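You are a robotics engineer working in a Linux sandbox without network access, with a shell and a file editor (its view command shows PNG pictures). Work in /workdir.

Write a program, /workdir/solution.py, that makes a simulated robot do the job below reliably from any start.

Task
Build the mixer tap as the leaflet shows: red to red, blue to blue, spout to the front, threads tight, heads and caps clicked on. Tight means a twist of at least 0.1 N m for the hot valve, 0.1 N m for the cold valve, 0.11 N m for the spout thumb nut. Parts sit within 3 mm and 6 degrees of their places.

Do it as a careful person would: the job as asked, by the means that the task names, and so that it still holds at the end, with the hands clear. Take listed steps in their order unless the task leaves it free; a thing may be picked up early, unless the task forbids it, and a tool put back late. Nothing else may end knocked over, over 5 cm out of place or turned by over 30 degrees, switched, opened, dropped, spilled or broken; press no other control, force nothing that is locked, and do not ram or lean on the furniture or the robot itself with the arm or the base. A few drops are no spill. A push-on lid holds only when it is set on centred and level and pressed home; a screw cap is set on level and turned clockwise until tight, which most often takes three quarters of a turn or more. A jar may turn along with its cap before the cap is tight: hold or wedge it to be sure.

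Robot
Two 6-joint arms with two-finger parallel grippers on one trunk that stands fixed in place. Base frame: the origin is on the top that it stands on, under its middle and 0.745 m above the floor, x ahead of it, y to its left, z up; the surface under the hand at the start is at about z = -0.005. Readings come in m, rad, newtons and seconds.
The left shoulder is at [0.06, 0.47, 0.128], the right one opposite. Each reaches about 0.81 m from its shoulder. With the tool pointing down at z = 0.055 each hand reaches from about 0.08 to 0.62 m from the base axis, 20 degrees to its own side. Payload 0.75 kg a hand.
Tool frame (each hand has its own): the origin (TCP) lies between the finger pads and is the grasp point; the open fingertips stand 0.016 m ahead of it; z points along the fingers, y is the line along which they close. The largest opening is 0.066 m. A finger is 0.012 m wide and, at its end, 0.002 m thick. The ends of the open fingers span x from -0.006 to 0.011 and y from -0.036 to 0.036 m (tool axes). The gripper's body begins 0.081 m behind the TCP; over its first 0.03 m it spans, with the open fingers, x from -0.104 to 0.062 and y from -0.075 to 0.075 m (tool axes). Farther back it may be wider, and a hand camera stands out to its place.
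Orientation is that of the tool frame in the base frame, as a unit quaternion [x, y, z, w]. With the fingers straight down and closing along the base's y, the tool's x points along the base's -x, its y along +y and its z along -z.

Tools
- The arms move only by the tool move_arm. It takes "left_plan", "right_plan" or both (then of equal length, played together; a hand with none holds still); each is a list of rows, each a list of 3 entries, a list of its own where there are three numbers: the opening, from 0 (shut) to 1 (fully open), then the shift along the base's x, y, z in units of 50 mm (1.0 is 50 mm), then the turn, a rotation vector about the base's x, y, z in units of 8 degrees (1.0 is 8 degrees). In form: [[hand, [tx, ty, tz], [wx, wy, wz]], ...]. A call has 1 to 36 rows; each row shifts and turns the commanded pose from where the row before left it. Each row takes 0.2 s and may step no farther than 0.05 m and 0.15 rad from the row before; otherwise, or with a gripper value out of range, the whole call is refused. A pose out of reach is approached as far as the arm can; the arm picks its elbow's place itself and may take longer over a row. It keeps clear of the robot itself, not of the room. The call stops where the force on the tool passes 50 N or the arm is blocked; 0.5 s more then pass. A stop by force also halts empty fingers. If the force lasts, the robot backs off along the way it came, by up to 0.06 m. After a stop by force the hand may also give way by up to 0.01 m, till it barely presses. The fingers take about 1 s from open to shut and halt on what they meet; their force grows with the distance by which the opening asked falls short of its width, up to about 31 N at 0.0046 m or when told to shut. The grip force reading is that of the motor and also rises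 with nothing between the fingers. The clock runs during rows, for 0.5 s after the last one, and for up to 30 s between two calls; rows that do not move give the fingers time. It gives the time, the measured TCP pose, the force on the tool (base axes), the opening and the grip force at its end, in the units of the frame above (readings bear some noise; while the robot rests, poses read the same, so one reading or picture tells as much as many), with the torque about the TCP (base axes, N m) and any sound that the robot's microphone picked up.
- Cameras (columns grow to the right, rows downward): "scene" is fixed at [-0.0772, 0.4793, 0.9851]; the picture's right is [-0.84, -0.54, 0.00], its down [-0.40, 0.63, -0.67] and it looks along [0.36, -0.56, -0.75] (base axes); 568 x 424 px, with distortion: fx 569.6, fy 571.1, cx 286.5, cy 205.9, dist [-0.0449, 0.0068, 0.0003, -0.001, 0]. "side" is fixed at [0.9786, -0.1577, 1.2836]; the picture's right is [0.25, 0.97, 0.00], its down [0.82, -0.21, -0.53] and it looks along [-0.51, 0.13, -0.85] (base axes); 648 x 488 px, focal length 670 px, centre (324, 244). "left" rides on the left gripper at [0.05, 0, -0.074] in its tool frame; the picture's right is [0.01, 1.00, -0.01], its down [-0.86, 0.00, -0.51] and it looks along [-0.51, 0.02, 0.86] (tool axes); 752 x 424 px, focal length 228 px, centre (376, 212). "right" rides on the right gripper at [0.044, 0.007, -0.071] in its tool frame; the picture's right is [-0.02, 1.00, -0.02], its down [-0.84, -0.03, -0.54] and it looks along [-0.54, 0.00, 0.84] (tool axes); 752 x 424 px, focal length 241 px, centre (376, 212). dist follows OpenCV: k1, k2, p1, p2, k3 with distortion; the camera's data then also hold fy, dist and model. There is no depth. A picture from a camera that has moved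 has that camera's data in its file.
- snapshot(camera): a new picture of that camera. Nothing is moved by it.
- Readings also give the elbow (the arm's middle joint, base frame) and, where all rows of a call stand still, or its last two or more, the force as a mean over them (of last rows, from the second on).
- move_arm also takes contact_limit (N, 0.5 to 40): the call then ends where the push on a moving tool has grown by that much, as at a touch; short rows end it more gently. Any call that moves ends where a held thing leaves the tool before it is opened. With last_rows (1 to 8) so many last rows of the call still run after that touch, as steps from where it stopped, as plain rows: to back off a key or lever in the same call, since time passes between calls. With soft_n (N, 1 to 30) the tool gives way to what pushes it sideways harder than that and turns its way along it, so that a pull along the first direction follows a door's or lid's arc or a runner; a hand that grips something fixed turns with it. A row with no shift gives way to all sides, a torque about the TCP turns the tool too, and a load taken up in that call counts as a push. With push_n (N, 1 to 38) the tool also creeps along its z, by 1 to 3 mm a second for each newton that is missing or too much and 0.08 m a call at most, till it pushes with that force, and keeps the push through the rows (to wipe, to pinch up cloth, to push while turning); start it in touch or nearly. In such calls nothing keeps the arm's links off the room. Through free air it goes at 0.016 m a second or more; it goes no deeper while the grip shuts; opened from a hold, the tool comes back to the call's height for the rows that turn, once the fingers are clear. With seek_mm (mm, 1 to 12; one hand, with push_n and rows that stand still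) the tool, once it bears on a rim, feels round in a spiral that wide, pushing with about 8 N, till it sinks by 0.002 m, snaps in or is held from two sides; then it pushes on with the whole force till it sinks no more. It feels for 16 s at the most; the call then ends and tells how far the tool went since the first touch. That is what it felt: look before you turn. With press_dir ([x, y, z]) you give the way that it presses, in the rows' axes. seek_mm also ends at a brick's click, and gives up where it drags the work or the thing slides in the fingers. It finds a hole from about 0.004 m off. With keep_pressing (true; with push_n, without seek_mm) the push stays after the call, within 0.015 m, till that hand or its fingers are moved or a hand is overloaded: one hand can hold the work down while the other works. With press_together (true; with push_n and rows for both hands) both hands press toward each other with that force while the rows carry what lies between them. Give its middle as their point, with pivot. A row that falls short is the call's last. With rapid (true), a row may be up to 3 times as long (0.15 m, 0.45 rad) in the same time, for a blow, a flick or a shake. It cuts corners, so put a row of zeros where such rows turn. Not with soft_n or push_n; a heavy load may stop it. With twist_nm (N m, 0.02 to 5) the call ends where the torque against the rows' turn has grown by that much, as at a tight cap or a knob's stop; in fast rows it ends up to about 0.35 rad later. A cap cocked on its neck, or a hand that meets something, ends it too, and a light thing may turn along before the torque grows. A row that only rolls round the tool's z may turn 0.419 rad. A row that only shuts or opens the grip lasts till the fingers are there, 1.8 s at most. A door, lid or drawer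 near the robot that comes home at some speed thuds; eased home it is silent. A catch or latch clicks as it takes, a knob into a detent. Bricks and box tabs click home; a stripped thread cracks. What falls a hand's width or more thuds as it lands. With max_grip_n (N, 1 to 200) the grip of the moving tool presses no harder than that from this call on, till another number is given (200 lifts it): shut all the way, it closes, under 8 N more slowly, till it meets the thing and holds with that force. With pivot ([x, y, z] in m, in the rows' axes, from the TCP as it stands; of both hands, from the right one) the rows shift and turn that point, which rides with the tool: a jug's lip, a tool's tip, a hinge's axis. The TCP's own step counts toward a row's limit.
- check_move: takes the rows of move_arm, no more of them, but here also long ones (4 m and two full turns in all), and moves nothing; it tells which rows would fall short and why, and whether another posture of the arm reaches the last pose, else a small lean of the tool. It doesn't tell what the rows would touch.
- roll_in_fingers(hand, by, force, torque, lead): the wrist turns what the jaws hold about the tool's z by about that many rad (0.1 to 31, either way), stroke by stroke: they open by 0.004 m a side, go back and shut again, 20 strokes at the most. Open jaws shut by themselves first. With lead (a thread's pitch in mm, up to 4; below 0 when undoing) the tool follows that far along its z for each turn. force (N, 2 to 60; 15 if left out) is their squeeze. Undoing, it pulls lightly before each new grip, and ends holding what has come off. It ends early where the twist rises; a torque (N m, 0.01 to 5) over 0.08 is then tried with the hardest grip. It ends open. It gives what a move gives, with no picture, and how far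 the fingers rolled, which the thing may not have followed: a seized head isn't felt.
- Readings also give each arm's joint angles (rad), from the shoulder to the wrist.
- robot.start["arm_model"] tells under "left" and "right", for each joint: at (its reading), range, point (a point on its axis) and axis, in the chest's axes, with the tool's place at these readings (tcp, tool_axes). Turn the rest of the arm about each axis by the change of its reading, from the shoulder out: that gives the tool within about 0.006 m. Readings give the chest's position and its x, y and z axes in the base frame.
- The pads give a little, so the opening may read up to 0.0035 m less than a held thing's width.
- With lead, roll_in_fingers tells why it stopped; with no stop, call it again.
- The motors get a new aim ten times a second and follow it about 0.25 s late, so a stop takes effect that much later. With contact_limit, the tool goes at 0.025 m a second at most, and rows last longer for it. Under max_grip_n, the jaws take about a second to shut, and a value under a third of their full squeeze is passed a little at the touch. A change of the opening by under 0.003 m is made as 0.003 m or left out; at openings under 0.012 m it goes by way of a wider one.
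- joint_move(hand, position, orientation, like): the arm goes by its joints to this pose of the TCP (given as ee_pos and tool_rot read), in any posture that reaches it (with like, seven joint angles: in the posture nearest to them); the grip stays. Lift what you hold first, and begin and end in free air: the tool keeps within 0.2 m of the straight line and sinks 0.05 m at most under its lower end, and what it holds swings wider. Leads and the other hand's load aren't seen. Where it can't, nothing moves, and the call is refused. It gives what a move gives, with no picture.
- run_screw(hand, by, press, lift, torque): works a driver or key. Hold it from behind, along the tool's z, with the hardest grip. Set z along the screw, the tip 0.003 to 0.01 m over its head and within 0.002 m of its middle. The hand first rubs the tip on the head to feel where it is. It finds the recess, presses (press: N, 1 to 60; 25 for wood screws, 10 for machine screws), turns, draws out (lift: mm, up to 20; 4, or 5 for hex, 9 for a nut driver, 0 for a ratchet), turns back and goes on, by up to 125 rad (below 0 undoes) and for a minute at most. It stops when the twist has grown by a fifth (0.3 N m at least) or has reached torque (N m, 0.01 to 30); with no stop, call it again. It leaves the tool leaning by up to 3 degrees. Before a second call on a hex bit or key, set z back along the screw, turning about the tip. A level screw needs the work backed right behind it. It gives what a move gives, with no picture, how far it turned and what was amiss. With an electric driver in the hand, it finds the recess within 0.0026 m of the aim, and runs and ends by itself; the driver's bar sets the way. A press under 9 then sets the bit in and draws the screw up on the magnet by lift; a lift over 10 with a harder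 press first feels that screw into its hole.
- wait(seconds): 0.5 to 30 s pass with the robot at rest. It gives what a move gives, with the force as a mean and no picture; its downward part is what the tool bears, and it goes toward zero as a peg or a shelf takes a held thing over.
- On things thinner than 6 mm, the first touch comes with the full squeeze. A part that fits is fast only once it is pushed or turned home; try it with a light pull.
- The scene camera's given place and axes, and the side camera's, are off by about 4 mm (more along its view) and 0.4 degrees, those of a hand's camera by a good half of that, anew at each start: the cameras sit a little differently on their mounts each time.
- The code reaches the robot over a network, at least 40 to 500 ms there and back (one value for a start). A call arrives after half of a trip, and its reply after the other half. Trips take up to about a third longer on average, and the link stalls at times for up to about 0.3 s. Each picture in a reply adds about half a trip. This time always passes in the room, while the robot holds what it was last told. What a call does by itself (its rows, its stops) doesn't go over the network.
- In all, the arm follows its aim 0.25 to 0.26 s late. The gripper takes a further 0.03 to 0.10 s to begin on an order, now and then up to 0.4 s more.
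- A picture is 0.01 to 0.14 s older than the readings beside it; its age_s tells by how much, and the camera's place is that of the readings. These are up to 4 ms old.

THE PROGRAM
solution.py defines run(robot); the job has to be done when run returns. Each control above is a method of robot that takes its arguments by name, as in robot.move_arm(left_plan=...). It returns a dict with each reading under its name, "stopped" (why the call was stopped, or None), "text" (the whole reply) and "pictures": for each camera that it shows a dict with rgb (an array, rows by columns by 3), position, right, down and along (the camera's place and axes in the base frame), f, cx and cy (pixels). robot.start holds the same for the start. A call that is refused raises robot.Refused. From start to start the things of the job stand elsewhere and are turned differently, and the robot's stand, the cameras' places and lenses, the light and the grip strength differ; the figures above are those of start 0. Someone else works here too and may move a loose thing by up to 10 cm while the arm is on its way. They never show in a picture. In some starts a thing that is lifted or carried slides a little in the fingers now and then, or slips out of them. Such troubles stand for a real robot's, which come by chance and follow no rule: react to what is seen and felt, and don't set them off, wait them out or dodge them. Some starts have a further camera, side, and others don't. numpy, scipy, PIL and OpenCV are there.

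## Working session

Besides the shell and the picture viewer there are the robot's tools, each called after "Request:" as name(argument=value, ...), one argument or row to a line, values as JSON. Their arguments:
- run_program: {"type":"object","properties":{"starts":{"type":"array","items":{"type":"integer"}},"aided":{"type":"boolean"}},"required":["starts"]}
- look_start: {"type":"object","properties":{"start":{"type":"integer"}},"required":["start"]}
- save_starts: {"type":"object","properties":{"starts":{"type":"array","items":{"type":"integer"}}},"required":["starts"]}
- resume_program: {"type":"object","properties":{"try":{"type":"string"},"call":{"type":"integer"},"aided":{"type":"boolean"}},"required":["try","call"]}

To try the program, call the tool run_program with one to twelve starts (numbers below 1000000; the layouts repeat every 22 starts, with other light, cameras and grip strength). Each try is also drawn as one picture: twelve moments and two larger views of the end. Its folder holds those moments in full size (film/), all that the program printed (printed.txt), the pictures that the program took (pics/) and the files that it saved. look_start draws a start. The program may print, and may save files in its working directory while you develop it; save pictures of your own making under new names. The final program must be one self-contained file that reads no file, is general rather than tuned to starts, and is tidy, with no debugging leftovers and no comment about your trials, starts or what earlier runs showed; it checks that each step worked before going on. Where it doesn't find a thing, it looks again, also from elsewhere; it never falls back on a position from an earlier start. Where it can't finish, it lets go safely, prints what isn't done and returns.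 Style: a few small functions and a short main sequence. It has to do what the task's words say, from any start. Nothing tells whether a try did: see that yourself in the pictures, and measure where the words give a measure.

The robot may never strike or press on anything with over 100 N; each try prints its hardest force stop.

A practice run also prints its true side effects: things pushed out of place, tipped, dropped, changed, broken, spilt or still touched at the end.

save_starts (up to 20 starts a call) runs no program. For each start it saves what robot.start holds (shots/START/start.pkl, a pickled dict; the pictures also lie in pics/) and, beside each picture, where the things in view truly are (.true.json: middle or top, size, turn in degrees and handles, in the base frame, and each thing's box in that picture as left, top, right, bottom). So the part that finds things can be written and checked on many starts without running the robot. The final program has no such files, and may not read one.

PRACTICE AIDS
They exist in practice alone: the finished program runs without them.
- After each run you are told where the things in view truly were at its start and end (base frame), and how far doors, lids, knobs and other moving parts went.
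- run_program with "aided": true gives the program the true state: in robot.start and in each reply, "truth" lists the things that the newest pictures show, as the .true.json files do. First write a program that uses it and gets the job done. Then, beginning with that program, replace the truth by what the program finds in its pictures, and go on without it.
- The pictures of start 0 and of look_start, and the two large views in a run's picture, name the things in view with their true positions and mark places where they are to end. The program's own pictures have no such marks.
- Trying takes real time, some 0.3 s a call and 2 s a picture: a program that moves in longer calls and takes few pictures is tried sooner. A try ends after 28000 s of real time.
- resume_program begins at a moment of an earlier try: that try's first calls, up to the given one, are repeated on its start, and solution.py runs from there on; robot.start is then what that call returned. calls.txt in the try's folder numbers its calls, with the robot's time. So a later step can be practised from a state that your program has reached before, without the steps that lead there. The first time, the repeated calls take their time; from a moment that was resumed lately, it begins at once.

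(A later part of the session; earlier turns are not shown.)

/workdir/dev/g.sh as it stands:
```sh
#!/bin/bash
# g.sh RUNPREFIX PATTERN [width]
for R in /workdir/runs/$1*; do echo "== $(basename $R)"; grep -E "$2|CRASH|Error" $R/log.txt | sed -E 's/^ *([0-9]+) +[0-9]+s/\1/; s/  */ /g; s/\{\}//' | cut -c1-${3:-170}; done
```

Request:
run_program(
  starts=[2202,2216,79,74,63,40],
  aided=true,
)

```text
start 2202: the program ran to its end; ended at 411 s after 222 calls; force stops 0; side effects: none; picture: runs/057_start2202/film.png
truly, at the start (base frame, m): valve seal middle [0.228, 0.097, 0.023], turned 66.0 degrees; valve shroud middle [0.419, 0.101, 0.024], turned 39.0 degrees; valve seal middle [0.208, -0.109, 0.023], turned -78.0 degrees; valve shroud middle [0.278, -0.177, 0.024], turned -121.0 degrees; spout bearing middle [0.243, -0.282, 0.023], turned 87.0 degrees; swivel spout middle [0.424, -0.032, 0.044], turned -5.0 degrees; hot valve middle [0.216, 0.234, 0.025], turned 170.0 degrees; hot tap head middle [0.358, -0.209, 0.029], turned 30.0 degrees; hot index cap middle [0.235, 0.022, 0.02], turned 21.0 degrees; cold valve middle [0.196, -0.247, 0.025], turned -31.0 degrees; cold tap head middle [0.297, 0.149, 0.029], turned 113.0 degrees; cold index cap middle [0.214, -0.039, 0.02], turned 107.0 degrees; spout thumb nut middle [0.34, -0.295, 0.022], turned -11.0 degrees; mixer body middle [0.321, -0.017, 0.09], turned -96.0 degrees; mixer tap board middle [0.321, -0.017, 0.024], turned -96.0 degrees; mixer tap leaflet middle [0.586, -0.06, 0.132], turned -95.0 degrees
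truly, at the end (base frame, m): valve seal middle [0.228, 0.096, 0.023], turned 66.0 degrees; valve shroud middle [0.419, 0.1, 0.024], turned 39.0 degrees; valve seal middle [0.207, -0.11, 0.023], turned -78.0 degrees; valve shroud middle [0.277, -0.178, 0.024], turned -121.0 degrees; spout bearing middle [0.321, -0.018, 0.107], turned 103.0 degrees; swivel spout middle [0.249, -0.009, 0.142], turned -97.0 degrees; hot valve middle [0.216, 0.233, 0.025], turned 169.0 degrees; hot tap head middle [0.357, -0.209, 0.029], turned 30.0 degrees; hot index cap middle [0.235, 0.022, 0.02], turned 21.0 degrees; cold valve middle [0.196, -0.247, 0.025], turned -30.0 degrees; cold tap head middle [0.297, 0.149, 0.029], turned 113.0 degrees; cold index cap middle [0.214, -0.04, 0.02], turned 107.0 degrees; spout thumb nut middle [0.339, -0.295, 0.022], turned -11.0 degrees

start 2216: the program ran to its end; ended at 420 s after 223 calls; force stops 0; side effects: none; picture: runs/057_start2216/film.png
truly, at the start (base frame, m): valve seal middle [0.17, 0.064, 0.013], turned 85.0 degrees; valve shroud middle [0.28, 0.139, 0.014], turned -80.0 degrees; valve seal middle [0.187, -0.136, 0.013], turned 110.0 degrees; valve shroud middle [0.348, 0.157, 0.014], turned -47.0 degrees; spout bearing middle [0.25, -0.294, 0.014], turned 82.0 degrees; swivel spout middle [0.379, -0.024, 0.034], turned 5.0 degrees; hot valve middle [0.113, 0.22, 0.011], turned 136.0 degrees; hot tap head middle [0.391, -0.197, 0.019], turned -177.0 degrees; hot index cap middle [0.191, -0.08, 0.011], turned 50.0 degrees; cold valve middle [0.181, -0.397, 0.004], turned -126.0 degrees; cold tap head middle [0.297, -0.203, 0.019], turned 92.0 degrees; cold index cap middle [0.178, -0.015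, 0.011], turned 155.0 degrees; spout thumb nut middle [0.386, -0.344, 0.0], turned 63.0 degrees; mixer body middle [0.278, -0.027, 0.079], turned -85.0 degrees; mixer tap board middle [0.278, -0.027, 0.014], turned -85.0 degrees; mixer tap leaflet middle [0.542, -0.068, 0.124], turned -88.0 degrees
truly, at the end (base frame, m): valve seal middle [0.169, 0.065, 0.013], turned 86.0 degrees; valve shroud middle [0.279, 0.14, 0.014], turned -79.0 degrees; valve seal middle [0.186, -0.135, 0.013], turned 110.0 degrees; valve shroud middle [0.347, 0.158, 0.014], turned -47.0 degrees; spout bearing middle [0.278, -0.027, 0.095], turned 97.0 degrees; swivel spout middle [0.207, -0.03, 0.129], turned -87.0 degrees; hot valve middle [0.11, 0.218, 0.013], turned 140.0 degrees; hot tap head middle [0.391, -0.196, 0.019], turned -177.0 degrees; hot index cap middle [0.19, -0.079, 0.011], turned 50.0 degrees; cold valve middle [0.181, -0.397, 0.004], turned -126.0 degrees; cold tap head middle [0.297, -0.202, 0.019], turned 92.0 degrees; cold index cap middle [0.177, -0.015, 0.011], turned 155.0 degrees; spout thumb nut middle [0.386, -0.344, 0.0], turned 63.0 degrees

start 79: the program ran to its end; ended at 336 s after 213 calls; force stops 0; side effects: none; picture: runs/057_start79/film.png
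truly, at the start (base frame, m): valve seal middle [0.185, 0.081, 0.017], turned 99.0 degrees; valve shroud middle [0.249, 0.205, 0.018], turned 96.0 degrees; valve seal middle [0.202, -0.106, 0.017], turned 114.0 degrees; valve shroud middle [0.351, 0.143, 0.018], turned -108.0 degrees; spout bearing middle [0.263, -0.253, 0.017], turned 88.0 degrees; swivel spout middle [0.381, 0.0, 0.036], turned 6.0 degrees; hot valve middle [0.068, 0.162, 0.008], turned 29.0 degrees; hot tap head middle [0.305, -0.167, 0.023], turned -178.0 degrees; hot index cap middle [0.189, 0.004, 0.015], turned 38.0 degrees; cold valve middle [0.387, -0.251, 0.022], turned -81.0 degrees; cold tap head middle [0.375, -0.145, 0.023], turned 75.0 degrees; cold index cap middle [0.215, -0.025, 0.015], turned -20.0 degrees; spout thumb nut middle [0.444, -0.231, 0.011], turned -39.0 degrees; mixer body middle [0.287, -0.004, 0.078], turned -85.0 degrees; mixer tap board middle [0.287, -0.004, 0.018], turned -85.0 degrees; mixer tap leaflet middle [0.557, 0.03, 0.129], turned -85.0 degrees
truly, at the end (base frame, m): valve seal middle [0.185, 0.081, 0.017], turned 99.0 degrees; valve shroud middle [0.249, 0.205, 0.018], turned 96.0 degrees; valve seal middle [0.202, -0.106, 0.017], turned 114.0 degrees; valve shroud middle [0.351, 0.143, 0.018], turned -108.0 degrees; spout bearing middle [0.287, -0.005, 0.093], turned 117.0 degrees; swivel spout middle [0.221, -0.012, 0.124], turned -83.0 degrees; hot valve middle [0.068, 0.162, 0.008], turned 29.0 degrees; hot tap head middle [0.305, -0.167, 0.023], turned -178.0 degrees; hot index cap middle [0.189, 0.005, 0.015], turned 38.0 degrees; cold valve middle [0.381, -0.255, 0.019], turned -141.0 degrees; cold tap head middle [0.375, -0.145, 0.023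], turned 75.0 degrees; cold index cap middle [0.215, -0.025, 0.015], turned -20.0 degrees; spout thumb nut middle [0.444, -0.231, 0.011], turned -39.0 degrees

start 74: the program ran to its end; ended at 413 s after 236 calls; force stops 0; side effects: none; picture: runs/057_start74/film.png
truly, at the start (base frame, m): valve seal middle [0.24, 0.063, 0.018], turned -98.0 degrees; valve shroud middle [0.331, 0.141, 0.019], turned -123.0 degrees; valve seal middle [0.254, -0.14, 0.018], turned 82.0 degrees; valve shroud middle [0.356, -0.22, 0.019], turned 55.0 degrees; spout bearing middle [0.314, -0.302, 0.018], turned -59.0 degrees; swivel spout middle [0.45, -0.031, 0.039], turned 4.0 degrees; hot valve middle [0.491, 0.235, 0.01], turned 47.0 degrees; hot tap head middle [0.452, -0.218, 0.024], turned 76.0 degrees; hot index cap middle [0.249, -0.085, 0.015], turned 15.0 degrees; cold valve middle [0.417, -0.344, 0.012], turned -134.0 degrees; cold tap head middle [0.415, 0.133, 0.024], turned -126.0 degrees; cold index cap middle [0.243, -0.014, 0.015], turned 156.0 degrees; spout thumb nut middle [0.228, -0.252, 0.017], turned -11.0 degrees; mixer body middle [0.348, -0.032, 0.084], turned -86.0 degrees; mixer tap board middle [0.348, -0.032, 0.019], turned -86.0 degrees; mixer tap leaflet middle [0.614, -0.021, 0.128], turned -86.0 degrees
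truly, at the end (base frame, m): valve seal middle [0.24, 0.062, 0.018], turned -98.0 degrees; valve shroud middle [0.331, 0.14, 0.019], turned -123.0 degrees; valve seal middle [0.253, -0.141, 0.018], turned 82.0 degrees; valve shroud middle [0.355, -0.219, 0.019], turned 54.0 degrees; spout bearing middle [0.348, -0.034, 0.101], turned -35.0 degrees; swivel spout middle [0.276, -0.038, 0.134], turned -87.0 degrees; hot valve middle [0.491, 0.233, 0.009], turned 46.0 degrees; hot tap head middle [0.451, -0.219, 0.024], turned 76.0 degrees; hot index cap middle [0.248, -0.086, 0.015], turned 15.0 degrees; cold valve middle [0.416, -0.345, 0.012], turned -135.0 degrees; cold tap head middle [0.414, 0.132, 0.024], turned -126.0 degrees; cold index cap middle [0.242, -0.015, 0.015], turned 156.0 degrees; spout thumb nut middle [0.227, -0.253, 0.017], turned -11.0 degrees

start 63: the program ran to its end; ended at 434 s after 299 calls; force stops 0; side effects: none; picture: runs/057_start63/film.png
truly, at the start (base frame, m): valve seal middle [0.195, 0.021, 0.019], turned -95.0 degrees; valve shroud middle [0.283, 0.098, 0.02], turned 10.0 degrees; valve seal middle [0.214, -0.183, 0.019], turned 99.0 degrees; valve shroud middle [0.335, -0.241, 0.02], turned 111.0 degrees; spout bearing middle [0.281, -0.343, 0.019], turned 99.0 degrees; swivel spout middle [0.409, -0.067, 0.04], turned 6.0 degrees; hot valve middle [0.287, 0.196, 0.021], turned 82.0 degrees; hot tap head middle [0.385, 0.115, 0.025], turned -132.0 degrees; hot index cap middle [0.208, -0.114, 0.016], turned -63.0 degrees; cold valve middle [0.389, -0.322, 0.021], turned -86.0 degrees; cold tap head middle [0.429, -0.204, 0.025], turned -180.0 degrees; cold index cap middle [0.228, -0.034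, 0.016], turned -73.0 degrees; spout thumb nut middle [0.205, -0.337, 0.018], turned 89.0 degrees; mixer body middle [0.307, -0.072, 0.085], turned -85.0 degrees; mixer tap board middle [0.307, -0.072, 0.02], turned -85.0 degrees
truly, at the end (base frame, m): valve seal middle [0.195, 0.021, 0.019], turned -95.0 degrees; valve shroud middle [0.283, 0.098, 0.02], turned 10.0 degrees; valve seal middle [0.214, -0.183, 0.019], turned 99.0 degrees; valve shroud middle [0.335, -0.241, 0.02], turned 111.0 degrees; spout bearing middle [0.307, -0.072, 0.102], turned 130.0 degrees; swivel spout middle [0.235, -0.077, 0.136], turned -85.0 degrees; hot valve middle [0.287, 0.196, 0.021], turned 83.0 degrees; hot tap head middle [0.385, 0.115, 0.025], turned -132.0 degrees; hot index cap middle [0.208, -0.114, 0.016], turned -63.0 degrees; cold valve middle [0.373, -0.336, 0.021], turned -77.0 degrees; cold tap head middle [0.429, -0.204, 0.025], turned -180.0 degrees; cold index cap middle [0.228, -0.034, 0.016], turned -73.0 degrees; spout thumb nut middle [0.205, -0.337, 0.018], turned 89.0 degrees
spout: it has turned in the fingers

start 40: the program ran to its end; ended at 938 s after 594 calls; force stops 0; side effects: none; picture: runs/057_start40/film.png
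truly, at the start (base frame, m): valve seal middle [0.168, 0.023, 0.02], turned -91.0 degrees; valve shroud middle [0.28, 0.079, 0.021], turned -152.0 degrees; valve seal middle [0.169, -0.186, 0.02], turned 77.0 degrees; valve shroud middle [0.34, 0.053, 0.021], turned -122.0 degrees; spout bearing middle [0.221, -0.354, 0.02], turned 97.0 degrees; swivel spout middle [0.377, -0.087, 0.041], turned 0.0 degrees; hot valve middle [0.103, 0.027, 0.01], turned 73.0 degrees; hot tap head middle [0.291, -0.239, 0.026], turned 152.0 degrees; hot index cap middle [0.191, -0.029, 0.017], turned 141.0 degrees; cold valve middle [0.154, -0.296, 0.023], turned -75.0 degrees; cold tap head middle [0.38, -0.248, 0.026], turned -20.0 degrees; cold index cap middle [0.17, -0.106, 0.017], turned -94.0 degrees; spout thumb nut middle [0.36, -0.351, 0.019], turned -46.0 degrees; mixer tap leaflet middle [0.536, -0.122, 0.13], turned -91.0 degrees; mixer body middle [0.273, -0.081, 0.088], turned -90.0 degrees; mixer tap board middle [0.273, -0.081, 0.021], turned -90.0 degrees
truly, at the end (base frame, m): valve seal middle [0.168, 0.022, 0.02], turned -91.0 degrees; valve shroud middle [0.28, 0.078, 0.021], turned -152.0 degrees; valve seal middle [0.169, -0.187, 0.02], turned 77.0 degrees; valve shroud middle [0.341, 0.052, 0.021], turned -122.0 degrees; spout bearing middle [0.274, -0.083, 0.105], turned 111.0 degrees; swivel spout middle [0.2, -0.081, 0.14], turned -91.0 degrees; hot valve middle [0.103, 0.027, 0.01], turned 73.0 degrees; hot tap head middle [0.291, -0.24, 0.026], turned 152.0 degrees; hot index cap middle [0.191, -0.03, 0.017], turned 141.0 degrees; cold valve middle [0.155, -0.297, 0.023], turned -75.0 degrees; cold tap head middle [0.38, -0.249, 0.026], turned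 -20.0 degrees; cold index cap middle [0.17, -0.107, 0.017], turned -94.0 degrees; spout thumb nut middle [0.36, -0.352, 0.019], turned -46.0 degrees
spout: it left the fingers
spout: its tube is not to be seen
spout: it is not where it should be
spout: it has turned in the fingers
spout: it is not where it should be
```

```bash
cd /workdir/dev; R=$(ls ../runs | tail -1 | cut -c1-3); ./g.sh $R 'SAY|FEEL|FINAL spout|FOUND' 150 | head -60; for r in ../runs/$R*; do echo -n "$(basename $r) "; awk '/PLAN spout/{f=1} f&&/grip 0.0/{printf "| "} f&&/inspect/{match($0,/-> \[[^]]*\]/);s=substr($0,RSTART,RLENGTH);split(s,w," ");printf "%s(%s) ",w[6],w[4]} f&&/FEEL/{printf "FEEL "}' $r/log.txt; echo; done
```

```text
== 057_start2202
143 FINAL spout [-70. 0.4 125.4] foot 92.6 tilt 2 yaw -1
218 FINAL spout [-70. 0.4 125.4] foot 92.6 tilt 2 yaw -1
== 057_start2216
126 FEEL True 2 [-0.5 -0.3 11.1]
143 FINAL spout [-71. -0.8 124.9] foot 92.1 tilt 2 yaw 0
220 FINAL spout [-70.6 3.2 124.9] foot 92.1 tilt 2 yaw -2
== 057_start40
136 FINAL spout [-69.9 1.9 125. ] foot 92.4 tilt 2 yaw -2
193 SAY spout: it left the fingers
247 FOUND spout [1.8 -0.8 93.1 lean 8.0 to -87]
250 SAY spout: its tube is not to be seen
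257 SAY spout: it is not where it should be
312 FOUND spout [64.5 -363.9 -7.0 lean 12.8 to 28]
382 FEEL False 40 [ 5.5 -0.5 40.3]
439 FEEL True 14 [-13.9 4.1 31.5]
450 FEEL False 8 [-4.4 0.2 28.1]
452 SAY spout: it has turned in the fingers
473 SAY spout: it is not where it should be
531 FOUND spout [76.3 -344.4 -6.7 lean 11.5 to -176]
570 FEEL True 9 [ 1. -0.2 36.6]
591 FINAL spout [-69.9 1.9 125. ] foot 92.4 tilt 2 yaw -1
== 057_start63
103 SAY spout: it has turned in the fingers
158 FEEL True 33 [4.9 0.6 9. ]
210 FINAL spout [-70.4 3.2 125.1] foot 92.3 tilt 2 yaw -2
277 FEEL True 5 [-0.4 -1.9 37.4]
297 FINAL spout [-70.6 1.3 125.1] foot 92.3 tilt 2 yaw 0
== 057_start74
131 FINAL spout [-69.9 -0. 124.3] foot 91.4 tilt 2 yaw 0
234 FINAL spout [-69.9 0.9 124.3] foot 91.4 tilt 2 yaw -1
== 057_start79
138 FINAL spout [-70.8 -1.3 125.4] foot 92.8 tilt 2 yaw 1
211 FINAL spout [-70.9 -2.4 124.3] foot 91.7 tilt 2 yaw 2
057_start2202 | 25.4(-13.3) 25.3(-12.8) 25.0(-13.2) 25.0(-13.1) | 0.1(-28.3) 2.0(-27.4) 2.1(-27.4) 2.1(-27.4) | 0.4(-27.8) 0.6(-27.7) 0.8(-27.8) 0.8(-27.8) 
057_start2216 | 4.8(-16.1) 3.5(-16.0) 1.1(-16.1) 1.0(-16.4) FEEL | 0.1(-28.5) 1.4(-28.0) 1.7(-28.0) 1.7(-28.0) | 8.6(-29.1) 7.6(-28.9) 7.4(-29.0) 7.2(-29.1) 
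057_start40 | 0.4(-28.4) 0.2(-28.0) 0.1(-28.1) 0.2(-28.0) | 5.6(-24.3) 5.6(-24.3) 5.6(-24.3) 14.8(-24.8) | 20.1(-26.8) | 19.1(-25.2) 22.8(-25.0) 25.5(-25.3) 25.7(-25.3) FEEL 31.1(-22.4) 31.1(-22.4) FEEL FEEL 31.1(-22.4) 31.1(-22.4) 31.1(-22.4) 31.1(-22.4) 31.1(-22.4) | 10.5(-27.6) 16.3(-27.3) 18.9(-27.3) 20.1(-27.2) FEEL 
057_start63 | 19.9(-17.0) 19.9(-17.0) 19.9(-17.0) 19.9(-17.0) 19.9(-17.0) FEEL | 21.0(-27.1) 20.7(-27.0) 18.8(-27.6) 19.2(-27.5) | 1.4(-25.2) 6.7(-25.5) 8.1(-24.9) 8.1(-25.0) | 25.6(-24.0) 24.0(-23.3) 22.8(-23.9) 22.3(-24.1) FEEL 
057_start74 | 30.1(-12.2) 30.2(-12.4) 30.3(-12.2) 30.3(-12.2) | 0.4(-28.1) 0.5(-28.0) 1.9(-27.7) 1.9(-27.7) | 0.4(-28.6) 0.7(-28.5) 0.6(-28.6) 0.7(-28.6) 
057_start79 | 0.4(-29.1) 0.2(-28.7) 0.1(-28.7) 0.1(-28.8) | 0.2(-27.4) 0.4(-27.0) 1.8(-26.8) 1.8(-26.8) | 10.0(-28.0) 9.9(-28.0) 9.8(-28.2) 9.9(-28.3) 
```

```bash
cd /workdir && ls && md5sum solution*.py && diff -r src_053 src; cat fin.sh
```

```text
__pycache__
dev
fin.sh
mk.sh
pics
runs
shots
solution.py
solution_054.py
src
src_048
src_051
src_053
start0
v
b74ee3f9c64db27c9fb87b281a287c27  solution.py
88920cadae8e64eef7768d5aea0d035f  solution_054.py
diff -r src_053/20_shapes.py src/20_shapes.py
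69,70c69,71
< SPOUT = Shape([(18, 0, 39.5, ANY)], [(17.8, 0, ANY), (8.6, 1, ANY), (17.5, 39.5, ANY), (10.4, 39.5, ANY)],
<               tubes=[(a, b, 8.7) for a, b in zip(BEND, BEND[1:])], bore=8.8)
---
> TUBE = Shape(tubes=[(a, b, 8.7) for a, b in zip(BEND, BEND[1:])])
> HUB = Shape([(18, 0, 39.5, ANY)], [(17.8, 0, ANY), (8.6, 1, ANY), (17.5, 39.5, ANY), (10.4, 39.5, ANY)], bore=8.8)
> SPOUT = replace(HUB, tubes=TUBE.tubes)
diff -r src_053/60_parts.py src/60_parts.py
78c78
<             Part("spout", SPOUT, pose(Z * 94.6), 0, 40, 26, 9, 36, swivel,
---
>             Part("spout", SPOUT, pose(Z * 94.6), 0, 40, 33, 4.5, 36, swivel,
148c148
<     pieces = [part.shape, replace(part.shape, tubes=[])] if part.shape.tubes else [part.shape]
---
>     pieces = [TUBE, HUB, HUB] if part.shape.tubes else [part.shape]
diff -r src_053/70_work.py src/70_work.py
44,47c44,51
<     poses = [pose((2.5, 0, -part.depth), Y * tilt * DEG) @ DOWN @ pose(-part.handle, Z * turn * DEG)
<              for tilt in range(-170, 181, 10) if abs(abs(tilt) - lean(part.pose) / DEG) < 55
<              for turn in range(0, 360 if part.shape.tubes else 1, 15)]
<     return [T for T in poses if distance(gripper(part.width + 16), [(Shape(tubes=part.shape.tubes), T)]).min() > 6.5]
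---
>     ways = [(0, part.hold, part.depth)]
>     if part.shape.tubes:  # aslant, with one finger close over the tube, or lower down and square to it
>         ways = [(turn, part.hold, part.depth) for turn in (-120, -60, 60, 120)]
>         ways += [(turn + half, part.hold - 7, 9) for turn in range(-30, 31, 15) for half in (0, 180)]
>     poses = [pose((2.5, 0, -depth), Y * tilt * DEG) @ DOWN @ pose(-Z * hold, Z * turn * DEG)
>              for tilt in range(-170, 181, 10) if abs(abs(tilt) - lean(part.pose) / DEG) < 55 for turn, hold, depth in ways]
>     points = gripper(part.width + 16)
>     return [T for T in poses if (distance(points, [(Shape(tubes=part.shape.tubes), T)]) + 0.1 * points[:, 2]).min() > 2]
52,53c56,59
<     T, options = part.pose, [(np.inf, None, None, None)]
<     if not part.shape.tubes:
---
>     T, options, swing = part.pose, [(np.inf, None, None, None)], 0
>     if part.shape.tubes:  # gripped square, it may swing down by its tube's weight
>         swing = 8 if part.lies_at(part.peg, 4) else 25
>     else:
57c63
<         cost += 6 * abs(lean(DOWN @ in_hand) - lean(T)) / part.depth ** 0.5
---
>         cost += 6 * abs(lean(DOWN @ in_hand) - lean(T)) / part.depth ** 0.5 + swing * (abs(in_hand[1, 1]) - 0.5)
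195,196c201,203
<     """Looks how the part sits in the fingers, where it may have slid; tells whether that could be made out."""
<     def trial(slide):
---
>     """Looks how the part sits in the fingers, where it may have slid; tells whether it is still much as it was."""
>     def trial(slide, swing=0):
>         T = arm.tool() @ pose(handle, Y * swing) @ pose(-handle) @ part.in_hand
200c207,208
<         return quality - 0.02 * slide - 0.012 * norm(found[:3, 3] - apply(T, part.handle)), inv(arm.tool()) @ found @ pose(-part.handle)
---
>         quality -= 0.02 * slide + 0.05 * bool(swing) + 0.012 * norm(found[:3, 3] - apply(T, part.handle))
>         return quality, inv(arm.tool()) @ found @ pose(-part.handle)
204,207c212,218
<     view = arm.look()
<     T = arm.tool() @ part.in_hand
<     quality, part.in_hand = max((0.3, part.in_hand), *map(trial, slides), key=by_score)
<     return quality > 0.3
---
>     view, handle = arm.look(), apply(part.in_hand, part.handle)
>     swung = [trial(3, swing) for swing in np.outer((-1, 1), np.arange(0.3, 1.4, 0.2)).flat if part.shape.tubes]
>     quality, in_hand = max([*map(trial, slides), *swung], key=by_score)
>     if quality < 0.3 or swung and lean(inv(part.in_hand) @ in_hand) > 12 * DEG:
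>         return False
>     part.in_hand = in_hand
>     return True
369c380
<         edges = view.edges([(Shape(tubes=part.shape.tubes), T)], others, T)
---
>         edges = view.edges([(TUBE, T)], others, T)
#!/bin/sh
cd /workdir; python - <<'PY'
import glob
open('solution.py','w').write('\n\n\n'.join(open(f).read().strip('\n') for f in sorted(glob.glob('src/[1-9]*.py')))+'\n')
PY
python -m py_compile solution.py; md5sum solution.py; wc -l solution.py
```

```bash
cd /workdir && cat src/70_work.py
```

```text
# ---------------------------------------------------------------- choosing arm and grasp

def awkwardness(arm, T, rise, opening, bodies):
    """How badly the tool's pose T suits the arm, which comes down to it by `rise`; and the joint angles for it."""
    if T[2, 2] > 0.25:
        return np.inf, PARKED
    costs = []
    for roll in (-1.5, 1.5):
        q = arm.solve(T, PARKED + np.eye(6)[3] * roll)
        both = np.array([q, arm.solve(pose(Z * rise) @ T, q)])
        beyond = np.maximum(LOWEST + (0, 0, 0.1, 0, 0, 0) - both, both - HIGHEST).clip(0).sum()
        bend = np.abs(both[:, 4]).min()
        straight = 30 * max(0.5 - bend, 0) + 10 * max(0.9 - bend, 0) ** 2 + 10 * max(1 - q[2], 0) ** 2
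        costs.append((150 * beyond + straight + 0.15 * (q[3] ** 2 + q[5] ** 2), q))
    cost, q = min(costs, key=by_score)
    if cost > 60:
        return 10 * cost, q
    points = gripper(opening) / arm.bench.state[4]
    gaps, back = distance(apply(T, points) + np.outer((0, 19, 38), Z)[:, None], bodies).min(0), -points[:, 2]
    cost += sum(4 * np.exp(-(norm(q - failure) / 0.5) ** 2) for failure in arm.failures)
    cost += 0.3 * np.exp(-gaps / (1.5 + 0.03 * back)).clip(0, 100).sum() + (0.06 * back - gaps).clip(0).max()
    return cost + (lean(T @ arm.mount @ DOWN) / (55 * DEG)) ** 2, q


def stance(arm, part, T, in_hand, rise):
    """The best of the tool's poses round the axis of the part at T: its cost and joint angles."""
    bodies, options = arm.bench.obstacles(part), []
    for turn in [0] if part.shape.tubes or part.aside and lean(T) > 10 * DEG else range(0, 360, 15):
        tool = T @ spin(Z, turn * DEG) @ inv(in_hand)
        if part.aside or abs(tool[2, 1]) < 0.75:
            cost, q = awkwardness(arm, tool, rise, part.gape, bodies)
            options.append((cost + 30 * tool[2, 1] ** 2 * (not part.aside), q))
    return min(options, key=by_score, default=(np.inf, PARKED))


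def grasps(part):
    """Poses of the part in the fingers that are worth trying."""
    if part.aside:
        upright = spin(Y, -0.65 * min(lean(part.pose), 33 * DEG))  # so that the inner finger clears the peg
        return [pose((2.5, 0, -part.depth), Z * turn * DEG) @ DOWN @ upright @ pose(-part.handle) for turn in (-90, 90)]
    if part.shape.tubes and part.toppled:
        return [pose((2.5, 0, -5), Y * tilt * DEG) @ DOWN @ spin(Z, turn) @ spin(X, roll * DEG) @ spin(Y, -21 * DEG) @ pose(-part.handle)
                for tilt, turn, roll in product(range(-40, 41, 20), (0, np.pi), (-45, 45))]
    ways = [(0, part.hold, part.depth)]
    if part.shape.tubes:  # aslant, with one finger close over the tube, or lower down and square to it
        ways = [(turn, part.hold, part.depth) for turn in (-120, -60, 60, 120)]
        ways += [(turn + half, part.hold - 7, 9) for turn in range(-30, 31, 15) for half in (0, 180)]
    poses = [pose((2.5, 0, -depth), Y * tilt * DEG) @ DOWN @ pose(-Z * hold, Z * turn * DEG)
             for tilt in range(-170, 181, 10) if abs(abs(tilt) - lean(part.pose) / DEG) < 55 for turn, hold, depth in ways]
    points = gripper(part.width + 16)
    return [T for T in poses if (distance(points, [(Shape(tubes=part.shape.tubes), T)]) + 0.1 * points[:, 2]).min() > 2]


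def plan(bench, part, goal, rise):
    """The least awkward way to pick a part up and put it at the goal: cost, arm, grasp and the joint angles to pick with."""
    T, options, swing = part.pose, [(np.inf, None, None, None)], 0
    if part.shape.tubes:  # gripped square, it may swing down by its tube's weight
        swing = 8 if part.lies_at(part.peg, 4) else 25
    else:
        T = T @ spin(Z, np.arctan2(T[2, 1], T[2, 0])) if lean(T) > 10 * DEG else pose(T[:3, 3])
    for arm, in_hand in product(bench.arms, grasps(part)):
        cost, q = stance(arm, part, T, in_hand, 30)
        cost += 6 * abs(lean(DOWN @ in_hand) - lean(T)) / part.depth ** 0.5 + swing * (abs(in_hand[1, 1]) - 0.5)
        if cost < min(options, key=by_score)[0]:
            options.append((cost + stance(arm, part, goal, in_hand, rise + 10)[0], arm, in_hand, q))
    return min(options, key=by_score)


def stops(bench, part):
    """Some poses in which to put a part down on clear ground: between the arms, and to either side."""
    ground, known = np.mgrid[-330.0:130:10, -400:401:10, :1].reshape(3, -1).T, bench.obstacles(part)
    ground[:, 2] = floor(ground)
    level = np.ptp(floor(ground[:, None] + RING[::9] * 35), axis=1) == 0
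    ground = ground[level & (distance(ground[:, None] + RING[::9] * 30 + Z * 30, known).min(1) > 29)]
    places = [ground[norm(ground - on_board(bench.state, pose(wish))[:3, 3], axis=1).argmin()]
              for wish in ((130, 0, 0), (350, 250, 0), (350, -250, 0))]
    poses = [resting(part.shape, pose(place) @ turn @ pose(-Z * part.hold)) for place, turn in product(places, part.stops)]
    return [T for T in poses if has_room(part.shape, T, known)]


def route(bench, part):
    """Where to take a part next: to its seat or, if no one grasp serves for that, to a place to grip it anew."""
    seat = pose(Z * part.proud) @ part.seat
    if part.shape.tubes:  # on its side, a spout can only be gripped by its tube
        part.handle, part.width = ((0.8, 0.2) @ BEND[1:3], 17.4) if part.toppled else (Z * part.hold, 36)
    cost, *how = plan(bench, part, seat, part.rise)
    options = [(cost + 15 * part.toppled, *how, seat, part.rise)]
    for stop in stops(bench, part):
        there = replace(part, pose=stop)
        toll, best = 3 + 4 * lean(stop) + 15 * there.toppled, min(options, key=by_score)[0]
        cost, *how = plan(bench, part, stop, 0) if toll + 2 < best else [best]
        if toll + cost < best:
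            options.append((toll + cost + plan(bench, there, seat, part.rise)[0], *how, stop, 0))
    cost, *how = min(options, key=by_score)
    if cost > 150:
        part.pose = None
        raise Trouble("no hand can get at it")
    return how


# ---------------------------------------------------------------- handling the parts

def facing(T, like):
    """The pose T of a round part, spun about its axis to be most like another."""
    return T @ spin(Z, heading(inv(T) @ like))


def wobble(T):
    """By how many degrees a part's pose may be off: one that stands upright is surely level."""
    return 0.3 if lean(T) < 6 * DEG else 2.5


def sight(arm, part, shifts, turn):
    """Looks at a part that the hand does not hold, and corrects its pose."""
    def trial(wider):
        found, _, quality = view.track([(part.shape, T)], others, T, spread * wider ** 2)
        strayed = twist(inv(T) @ found)
        return quality - 0.03 * (strayed @ inv(spread) @ strayed) ** 0.5, found

    view, T, others, spread = arm.look(), part.pose, arm.bench.obstacles(part), doubt(part.pose, shifts, [turn] * 3)
    quality, found = max(map(trial, [0.4, 1, 2] * (2 + int(turn))), key=by_score)
    if quality < max(0.4 - 0.07 * len(part.misses), 0.25):
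        part.lose("it is not where it should be")
    part.pose = pose(found[:3, 3]) if part.stands and on_its_foot(found) else found


def approach(arm, part, in_hand, q, opening):
    """Brings the open fingers round a part."""
    def grasp():
        return (part.pose if part.shape.tubes else facing(part.pose, planned @ in_hand)) @ inv(in_hand)

    planned, turn = arm.tool(q), wobble(part.pose)
    up = (Z - planned[:3, 1] * planned[2, 1]) / norm(planned[:2, 1])
    arm.bench.make_way(arm)
    arm.jaws = WIDE
    arm.travel(arm.reach(pose(Z * 20) @ planned @ pose(-Z * 35), q))
    sight(arm, part, (4, 4, 1), turn)
    arm.jaws = opening
    arm.glide(pose(up * 22) @ grasp())
    sight(arm, part, (1.5, 1.5, 0.7), turn / 2)
    arm.glide(pose(up * 8) @ grasp())
    if norm((arm.tool() - grasp())[:3, 3]) > 17:
        raise Trouble("something is in the hand's way")
    arm.creep(grasp()[:3, 3], 1, up)


def tip_up(bench, part):
    """Tips a seal up till it leans on its peg, which frees its wall; gripped across, it would squash once off the peg."""
    def option(arm, T):
        (before, q), (after, _) = (awkwardness(arm, T @ step @ inv(across), 30, 52, bodies) for step in (pose(), way[-1]))
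        return before + after + min(stance(arm, part, T @ way[-1], wall, 30)[0] for wall in grasps(part)), arm, q

    across, bodies = pose((2.5, 0, -3)) @ DOWN, bench.obstacles(part)
    way = [pose((-slide, 0, lift), -Y * angle * DEG) for angle, slide, lift in
           ((8, -0.3, 2.5), (16, 0.5, 5), (22, 2.3, 6), (25, 6.2, 5.5), (32, 8.5, 2.8), (32, 4.5, 1.8))]
    _, arm, q = min((option(arm, part.peg @ spin(Z, turn * DEG)) for arm in bench.arms for turn in range(0, 360, 15)), key=by_score)
    approach(arm, part, across, q, 52)
    arm.grip(0, max_grip_n=200)
    tool, start = arm.tool(), facing(part.peg, arm.tool() @ across)
    for step in way:
        arm.glide(start @ step @ inv(start) @ tool, free=False)
    part.pose = arm.tool() @ inv(tool) @ start
    withdraw(arm)
    sight(arm, part, (3, 3, 1.5), 7)


def tip_over(bench, part):
    """Strokes a ring that stands on its edge over, toward the side with more room."""
    def option(arm, turn):
        T = pose(middle + Z * 8, Z * (np.arctan2(axis[1], axis[0]) + turn * DEG)) @ DOWN
        return *awkwardness(arm, T, 40, 30, bodies), arm, T

    middle, axis, bodies = part.pose[:3, 3], part.pose[:3, 2] * (1, 1, 0), bench.obstacles(part)
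    _, q, arm, T = min((option(arm, turn) for arm in bench.arms for turn in (-90, 90)), key=by_score)
    bench.make_way(arm)
    arm.jaws = 30
    arm.travel(arm.reach(pose(Z * 40) @ T, q))
    descend(arm, T)
    arm.glide(pose(45 * max(axis, -axis, key=lambda way: distance(middle + way * 30, bodies))) @ T, 6, free=False)
    part.pose = None
    withdraw(arm)


def pick(arm, part, in_hand):
    arm.grip(0, max_grip_n=200)
    if not arm.holds(part):
        raise Trouble("the fingers missed it")
    start = arm.tool()
    part.in_hand = inv(start) @ (part.pose if part.shape.tubes else facing(part.pose, start @ in_hand))
    part.in_hand[1, 3] += apply(in_hand - part.in_hand, part.handle)[1]
    if apply(part.in_hand, part.handle)[2] > -0.2 * part.depth:
        raise Trouble("the fingers do not reach round it")
    on_peg, part.wobble = part.lies_at(part.peg, 4), wobble(part.pose)
    arm.load, arm.bench.sounds, part.pose, part.misses = part, "", None, []
    for _ in range(4 * on_peg):
        arm.inch(np.r_[0.6 * (start - arm.tool())[:2, 3], 3])
    arm.glide(pose(Z * 45) @ start, 6)


def inspect(arm, part, shift=1, slides=(0, 3)):
    """Looks how the part sits in the fingers, where it may have slid; tells whether it is still much as it was."""
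    def trial(slide, swing=0):
        T = arm.tool() @ pose(handle, Y * swing) @ pose(-handle) @ part.in_hand
        turns = part.wobble * shift + (part.wobble + 1) * slide * np.array([bool(part.aside), 1, 0])
        spread = doubt(part.in_hand, (shift + slide, 0.4, shift + slide), turns)
        found, _, quality = view.track([(part.shape, T)], [], T @ pose(part.handle), spread)
        quality -= 0.02 * slide + 0.05 * bool(swing) + 0.012 * norm(found[:3, 3] - apply(T, part.handle))
        return quality, inv(arm.tool()) @ found @ pose(-part.handle)

    if not arm.holds(part):
        raise Trouble("it left the fingers")
    view, handle = arm.look(), apply(part.in_hand, part.handle)
    swung = [trial(3, swing) for swing in np.outer((-1, 1), np.arange(0.3, 1.4, 0.2)).flat if part.shape.tubes]
    quality, in_hand = max([*map(trial, slides), *swung], key=by_score)
    if quality < 0.3 or swung and lean(inv(part.in_hand) @ in_hand) > 12 * DEG:
        return False
    part.in_hand = in_hand
    return True


def place(arm, part, goal, rise):
    """Carries the held part to the goal, the last `rise` of the way down by feel."""
    def over(height):
        return pose(Z * height) @ (goal if part.shape.tubes else facing(goal, planned @ part.in_hand)) @ inv(part.in_hand)

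    def down_to(height):
        return goal[:3, 3] + Z * height - arm.tool()[:3, :3] @ part.in_hand[:3, 3]

    def check():
        if not inspect(arm, part) and rise:
            raise Trouble("it has turned in the fingers")

    check()
    q = stance(arm, part, goal, part.in_hand, rise + 10)[1]
    planned = arm.tool(q)
    ahead = pose((-100, 0, 130), Y * 0.7 * (not rise)) if part.shape.tubes else pose()  # a sunken tube hangs free there
    arm.travel(arm.reach(goal @ ahead @ inv(goal) @ over(rise + 35), q))
    if part.shape.tubes:
        check()
        arm.glide(over(rise + 35))
    for enough in np.add(np.clip(rise - 5, 2.5, 10.5) if rise else 9, (0, 0.7, 1.4)):
        check()
        arm.glide(over(rise + 14))
        arm.creep(down_to(rise + 6), 1.5)
        inspect(arm, part, 0.5, [0])
        arm.creep(down_to(rise + 1), 0.5)
        if arm.insert(down_to(0), enough):
            return let_go(arm, part)
        arm.glide(over(rise + 20), free=False)
    raise Trouble("it does not go in")


def let_go(arm, part):
    part.pose, arm.load = arm.tool() @ part.in_hand, None
    height = part.pose[2, 3]
    withdraw(arm)
    sight(arm, part, (2, 2, 3), 3)
    part.pose[2, 3] = min(part.pose[2, 3], height)


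def withdraw(arm):
    arm.grip(min(WIDE, arm.opening + 16))
    arm.glide(pose(Z * 20) @ arm.tool() @ pose(-Z * 20), free=False)


def move(bench, part):
    """Brings a part one step nearer to its seat."""
    if part.pose is None:
        search(bench, part)
    elif part.aside and part.lies_at(part.peg, 4):
        tip_up(bench, part)
    elif part.falls is TILTED and lean(part.pose) > 50 * DEG:
        tip_over(bench, part)
    else:
        arm, in_hand, q, goal, rise = route(bench, part)
        approach(arm, part, in_hand, q, part.gape)
        pick(arm, part, in_hand)
        place(arm, part, goal, rise)


# ---------------------------------------------------------------- fastening

def hover(bench, part, height, roll, opening):
    """Brings the fingertips of the nearer arm down to a height on the axis of a part's seat."""
    T = pose(part.seat[:3, 3] + Z * height) @ DOWN
    arm = max(bench.arms, key=lambda arm: arm.solve(T, PARKED)[2])
    T = T @ spin(Z, roll - arm.solve(T, PARKED)[5])
    bench.make_way(arm)
    arm.jaws = opening
    arm.travel(arm.reach(pose(Z * (part.proud + 25)) @ T, PARKED))
    arm.look()
    descend(arm, T)
    return arm, T


def descend(arm, T):
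    arm.glide(pose(Z * 7) @ T)
    if not arm.look().located:
        raise Trouble("the tap is not where it was")
    arm.creep(T[:3, 3], 1)


def bear_on(bench, part, opening, force):
    """Presses on a part till it snaps or the force is reached, and feels whether it is down on its seat."""
    top = skin(part.shape)[:, 2].max()
    arm, T = hover(bench, part, top + part.proud + 2, 0, opening)
    heard = bench.sounds.count("snap")
    for _ in range(30):
        arm.nudge(-Z * 3)
        if bench.sounds.count("snap") > heard or arm.force[2] > force or norm(arm.force) > 45:
            break
    height = arm.tool()[2, 3] - top - part.seat[2, 3]
    arm.glide(pose(Z * 25) @ T, free=False)
    return height


def press(bench, part):
    """Presses a part till it clicks; if it stays high, it is set on anew for the next try."""
    for _ in range(2):
        height = bear_on(bench, part, max(part.width - 24, 6), 44)
        if height < -4:
            part.lose("it is not on its seat")
        if "snap" in bench.sounds.rpartition("pop")[2] and height < 3:
            return
    if height > 3:
        move(bench, part)
    raise Trouble("it did not click home")


def centre(bench, part):
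    """Brings a seal over its collar by closing the fingers on the equally wide port below it, and presses it down."""
    gleam = []
    for roll in (-0.8, 0.8):
        arm, _ = hover(bench, part, -2.5, roll, 58)
        arm.grip(33 * bench.state[4], max_grip_n=8)
        if arm.opening > 39.8 * bench.state[4]:
            arm.inch(Z * 5, free=False)
            raise Trouble("it hung over the port's edge and was drawn up")
        withdraw(arm)
        gleam.append(arm.look().gleam(apply(part.seat, RING * part.aside + Z * 3)))
    height = bear_on(bench, part, 30.5 * bench.state[4], 22)
    if np.mean(gleam) - 0.15 * height > 0.72:  # a bare port is brighter than the seal, and lower
        part.lose("the bare port shows")
    if height > 2.5:
        raise Trouble("it is not down on the port")


def tighten(bench, part):
    """Screws a part in stroke by stroke, till two strokes running end well above the twist that counts as tight."""
    def turn(angle):
        arm.play([arm.aim + np.eye(6)[5] * angle * share / 3 for share in (1, 2, 3)])
        torques.append(arm.torque[2])
        return arm.torque[2] - np.median(torques)

    arm, T = hover(bench, part, part.hold + 6, -2.5, part.width + 18)
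    torques, tight = [], 0
    for _ in range(6):
        turn(0.06)  # with open fingers, this reads the wrist's own friction
    for stroke in range(18):
        descend(arm, T @ pose(Z * min(5 + stroke / 2, 8.5), Z * 0.36))
        start = arm.q
        arm.grip(0, max_grip_n=200)
        if not arm.holds(part):
            raise Trouble("it is not on its thread")
        tight = tight + 1 if any(turn(0.08 if tight else 0.28) > 0.18 for _ in range(15)) else 0
        arm.grip(part.width + 18)
        arm.follow(np.linspace(arm.q, arm.reach(pose(Z * 9) @ arm.tool(start), start), 17)[1:])
        if tight == 2:
            withdraw(arm)
            if bear_on(bench, part, 0, 18) > 3.5:
                raise Trouble("it jams above its seat")
            return
    raise Trouble("it does not get tight")


def bearing_of(arm, part):
    """Looks which way the seated spout points."""
    def likeness(angle):
        T = part.seat @ spin(Z, angle)
        edges = view.edges([(TUBE, T)], others, T)
        return view.scores(edges, T[None], 1)[0] * len(edges) ** 0.5

    view, others = arm.look(), arm.bench.obstacles(part)
    angle = max(np.arange(-72, 72, 0.5) * DEG, key=likeness)
    if likeness(angle) < 4.8:
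        raise Trouble("its tube is not to be seen")
    return angle


def swivel(bench, part):
    """Leads the spout to the front by its tube."""
    def option(arm, T, angle):
        (before, q), (after, _) = (awkwardness(arm, spin(Z, way) @ T, 40, 34, bench.obstacles(part)) for way in (angle, 0))
        return before + after, arm, q, T

    def over_tube(shares, angle):
        forks = [part.seat @ pose(BEND[1] + share * (BEND[2] - BEND[1]) - Z * 7, Z * turn) @ DOWN
                 for share in shares for turn in (0, np.pi)]
        _, arm, q, T = min((option(arm, T, angle) for arm in bench.arms for T in forks), key=by_score)
        bench.make_way(arm)
        arm.jaws = WIDE
        arm.travel(arm.reach(pose(Z * 45, Z * angle) @ T, q))
        return arm, T

    for _ in range(4):
        angle = bearing_of(over_tube([0.2], 0)[0], part)
        if abs(angle) < 2.7 * DEG:
            return
        part.pose = part.seat @ spin(Z, angle)
        arm, T = over_tube([0.2, 0.55, 0.9], angle)
        arm.jaws = 34
        descend(arm, spin(Z, angle) @ T)
        arm.grip(20)
        for way in np.linspace(angle, 0, int(abs(angle) / 0.15) + 3)[1:]:
            arm.glide(spin(Z, way) @ T, free=False)
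        arm.creep(T[:3, 3] + Y * np.sign(angle), 0.7)
        part.pose = part.seat
        withdraw(arm)
    raise Trouble("it does not point to the front")
```

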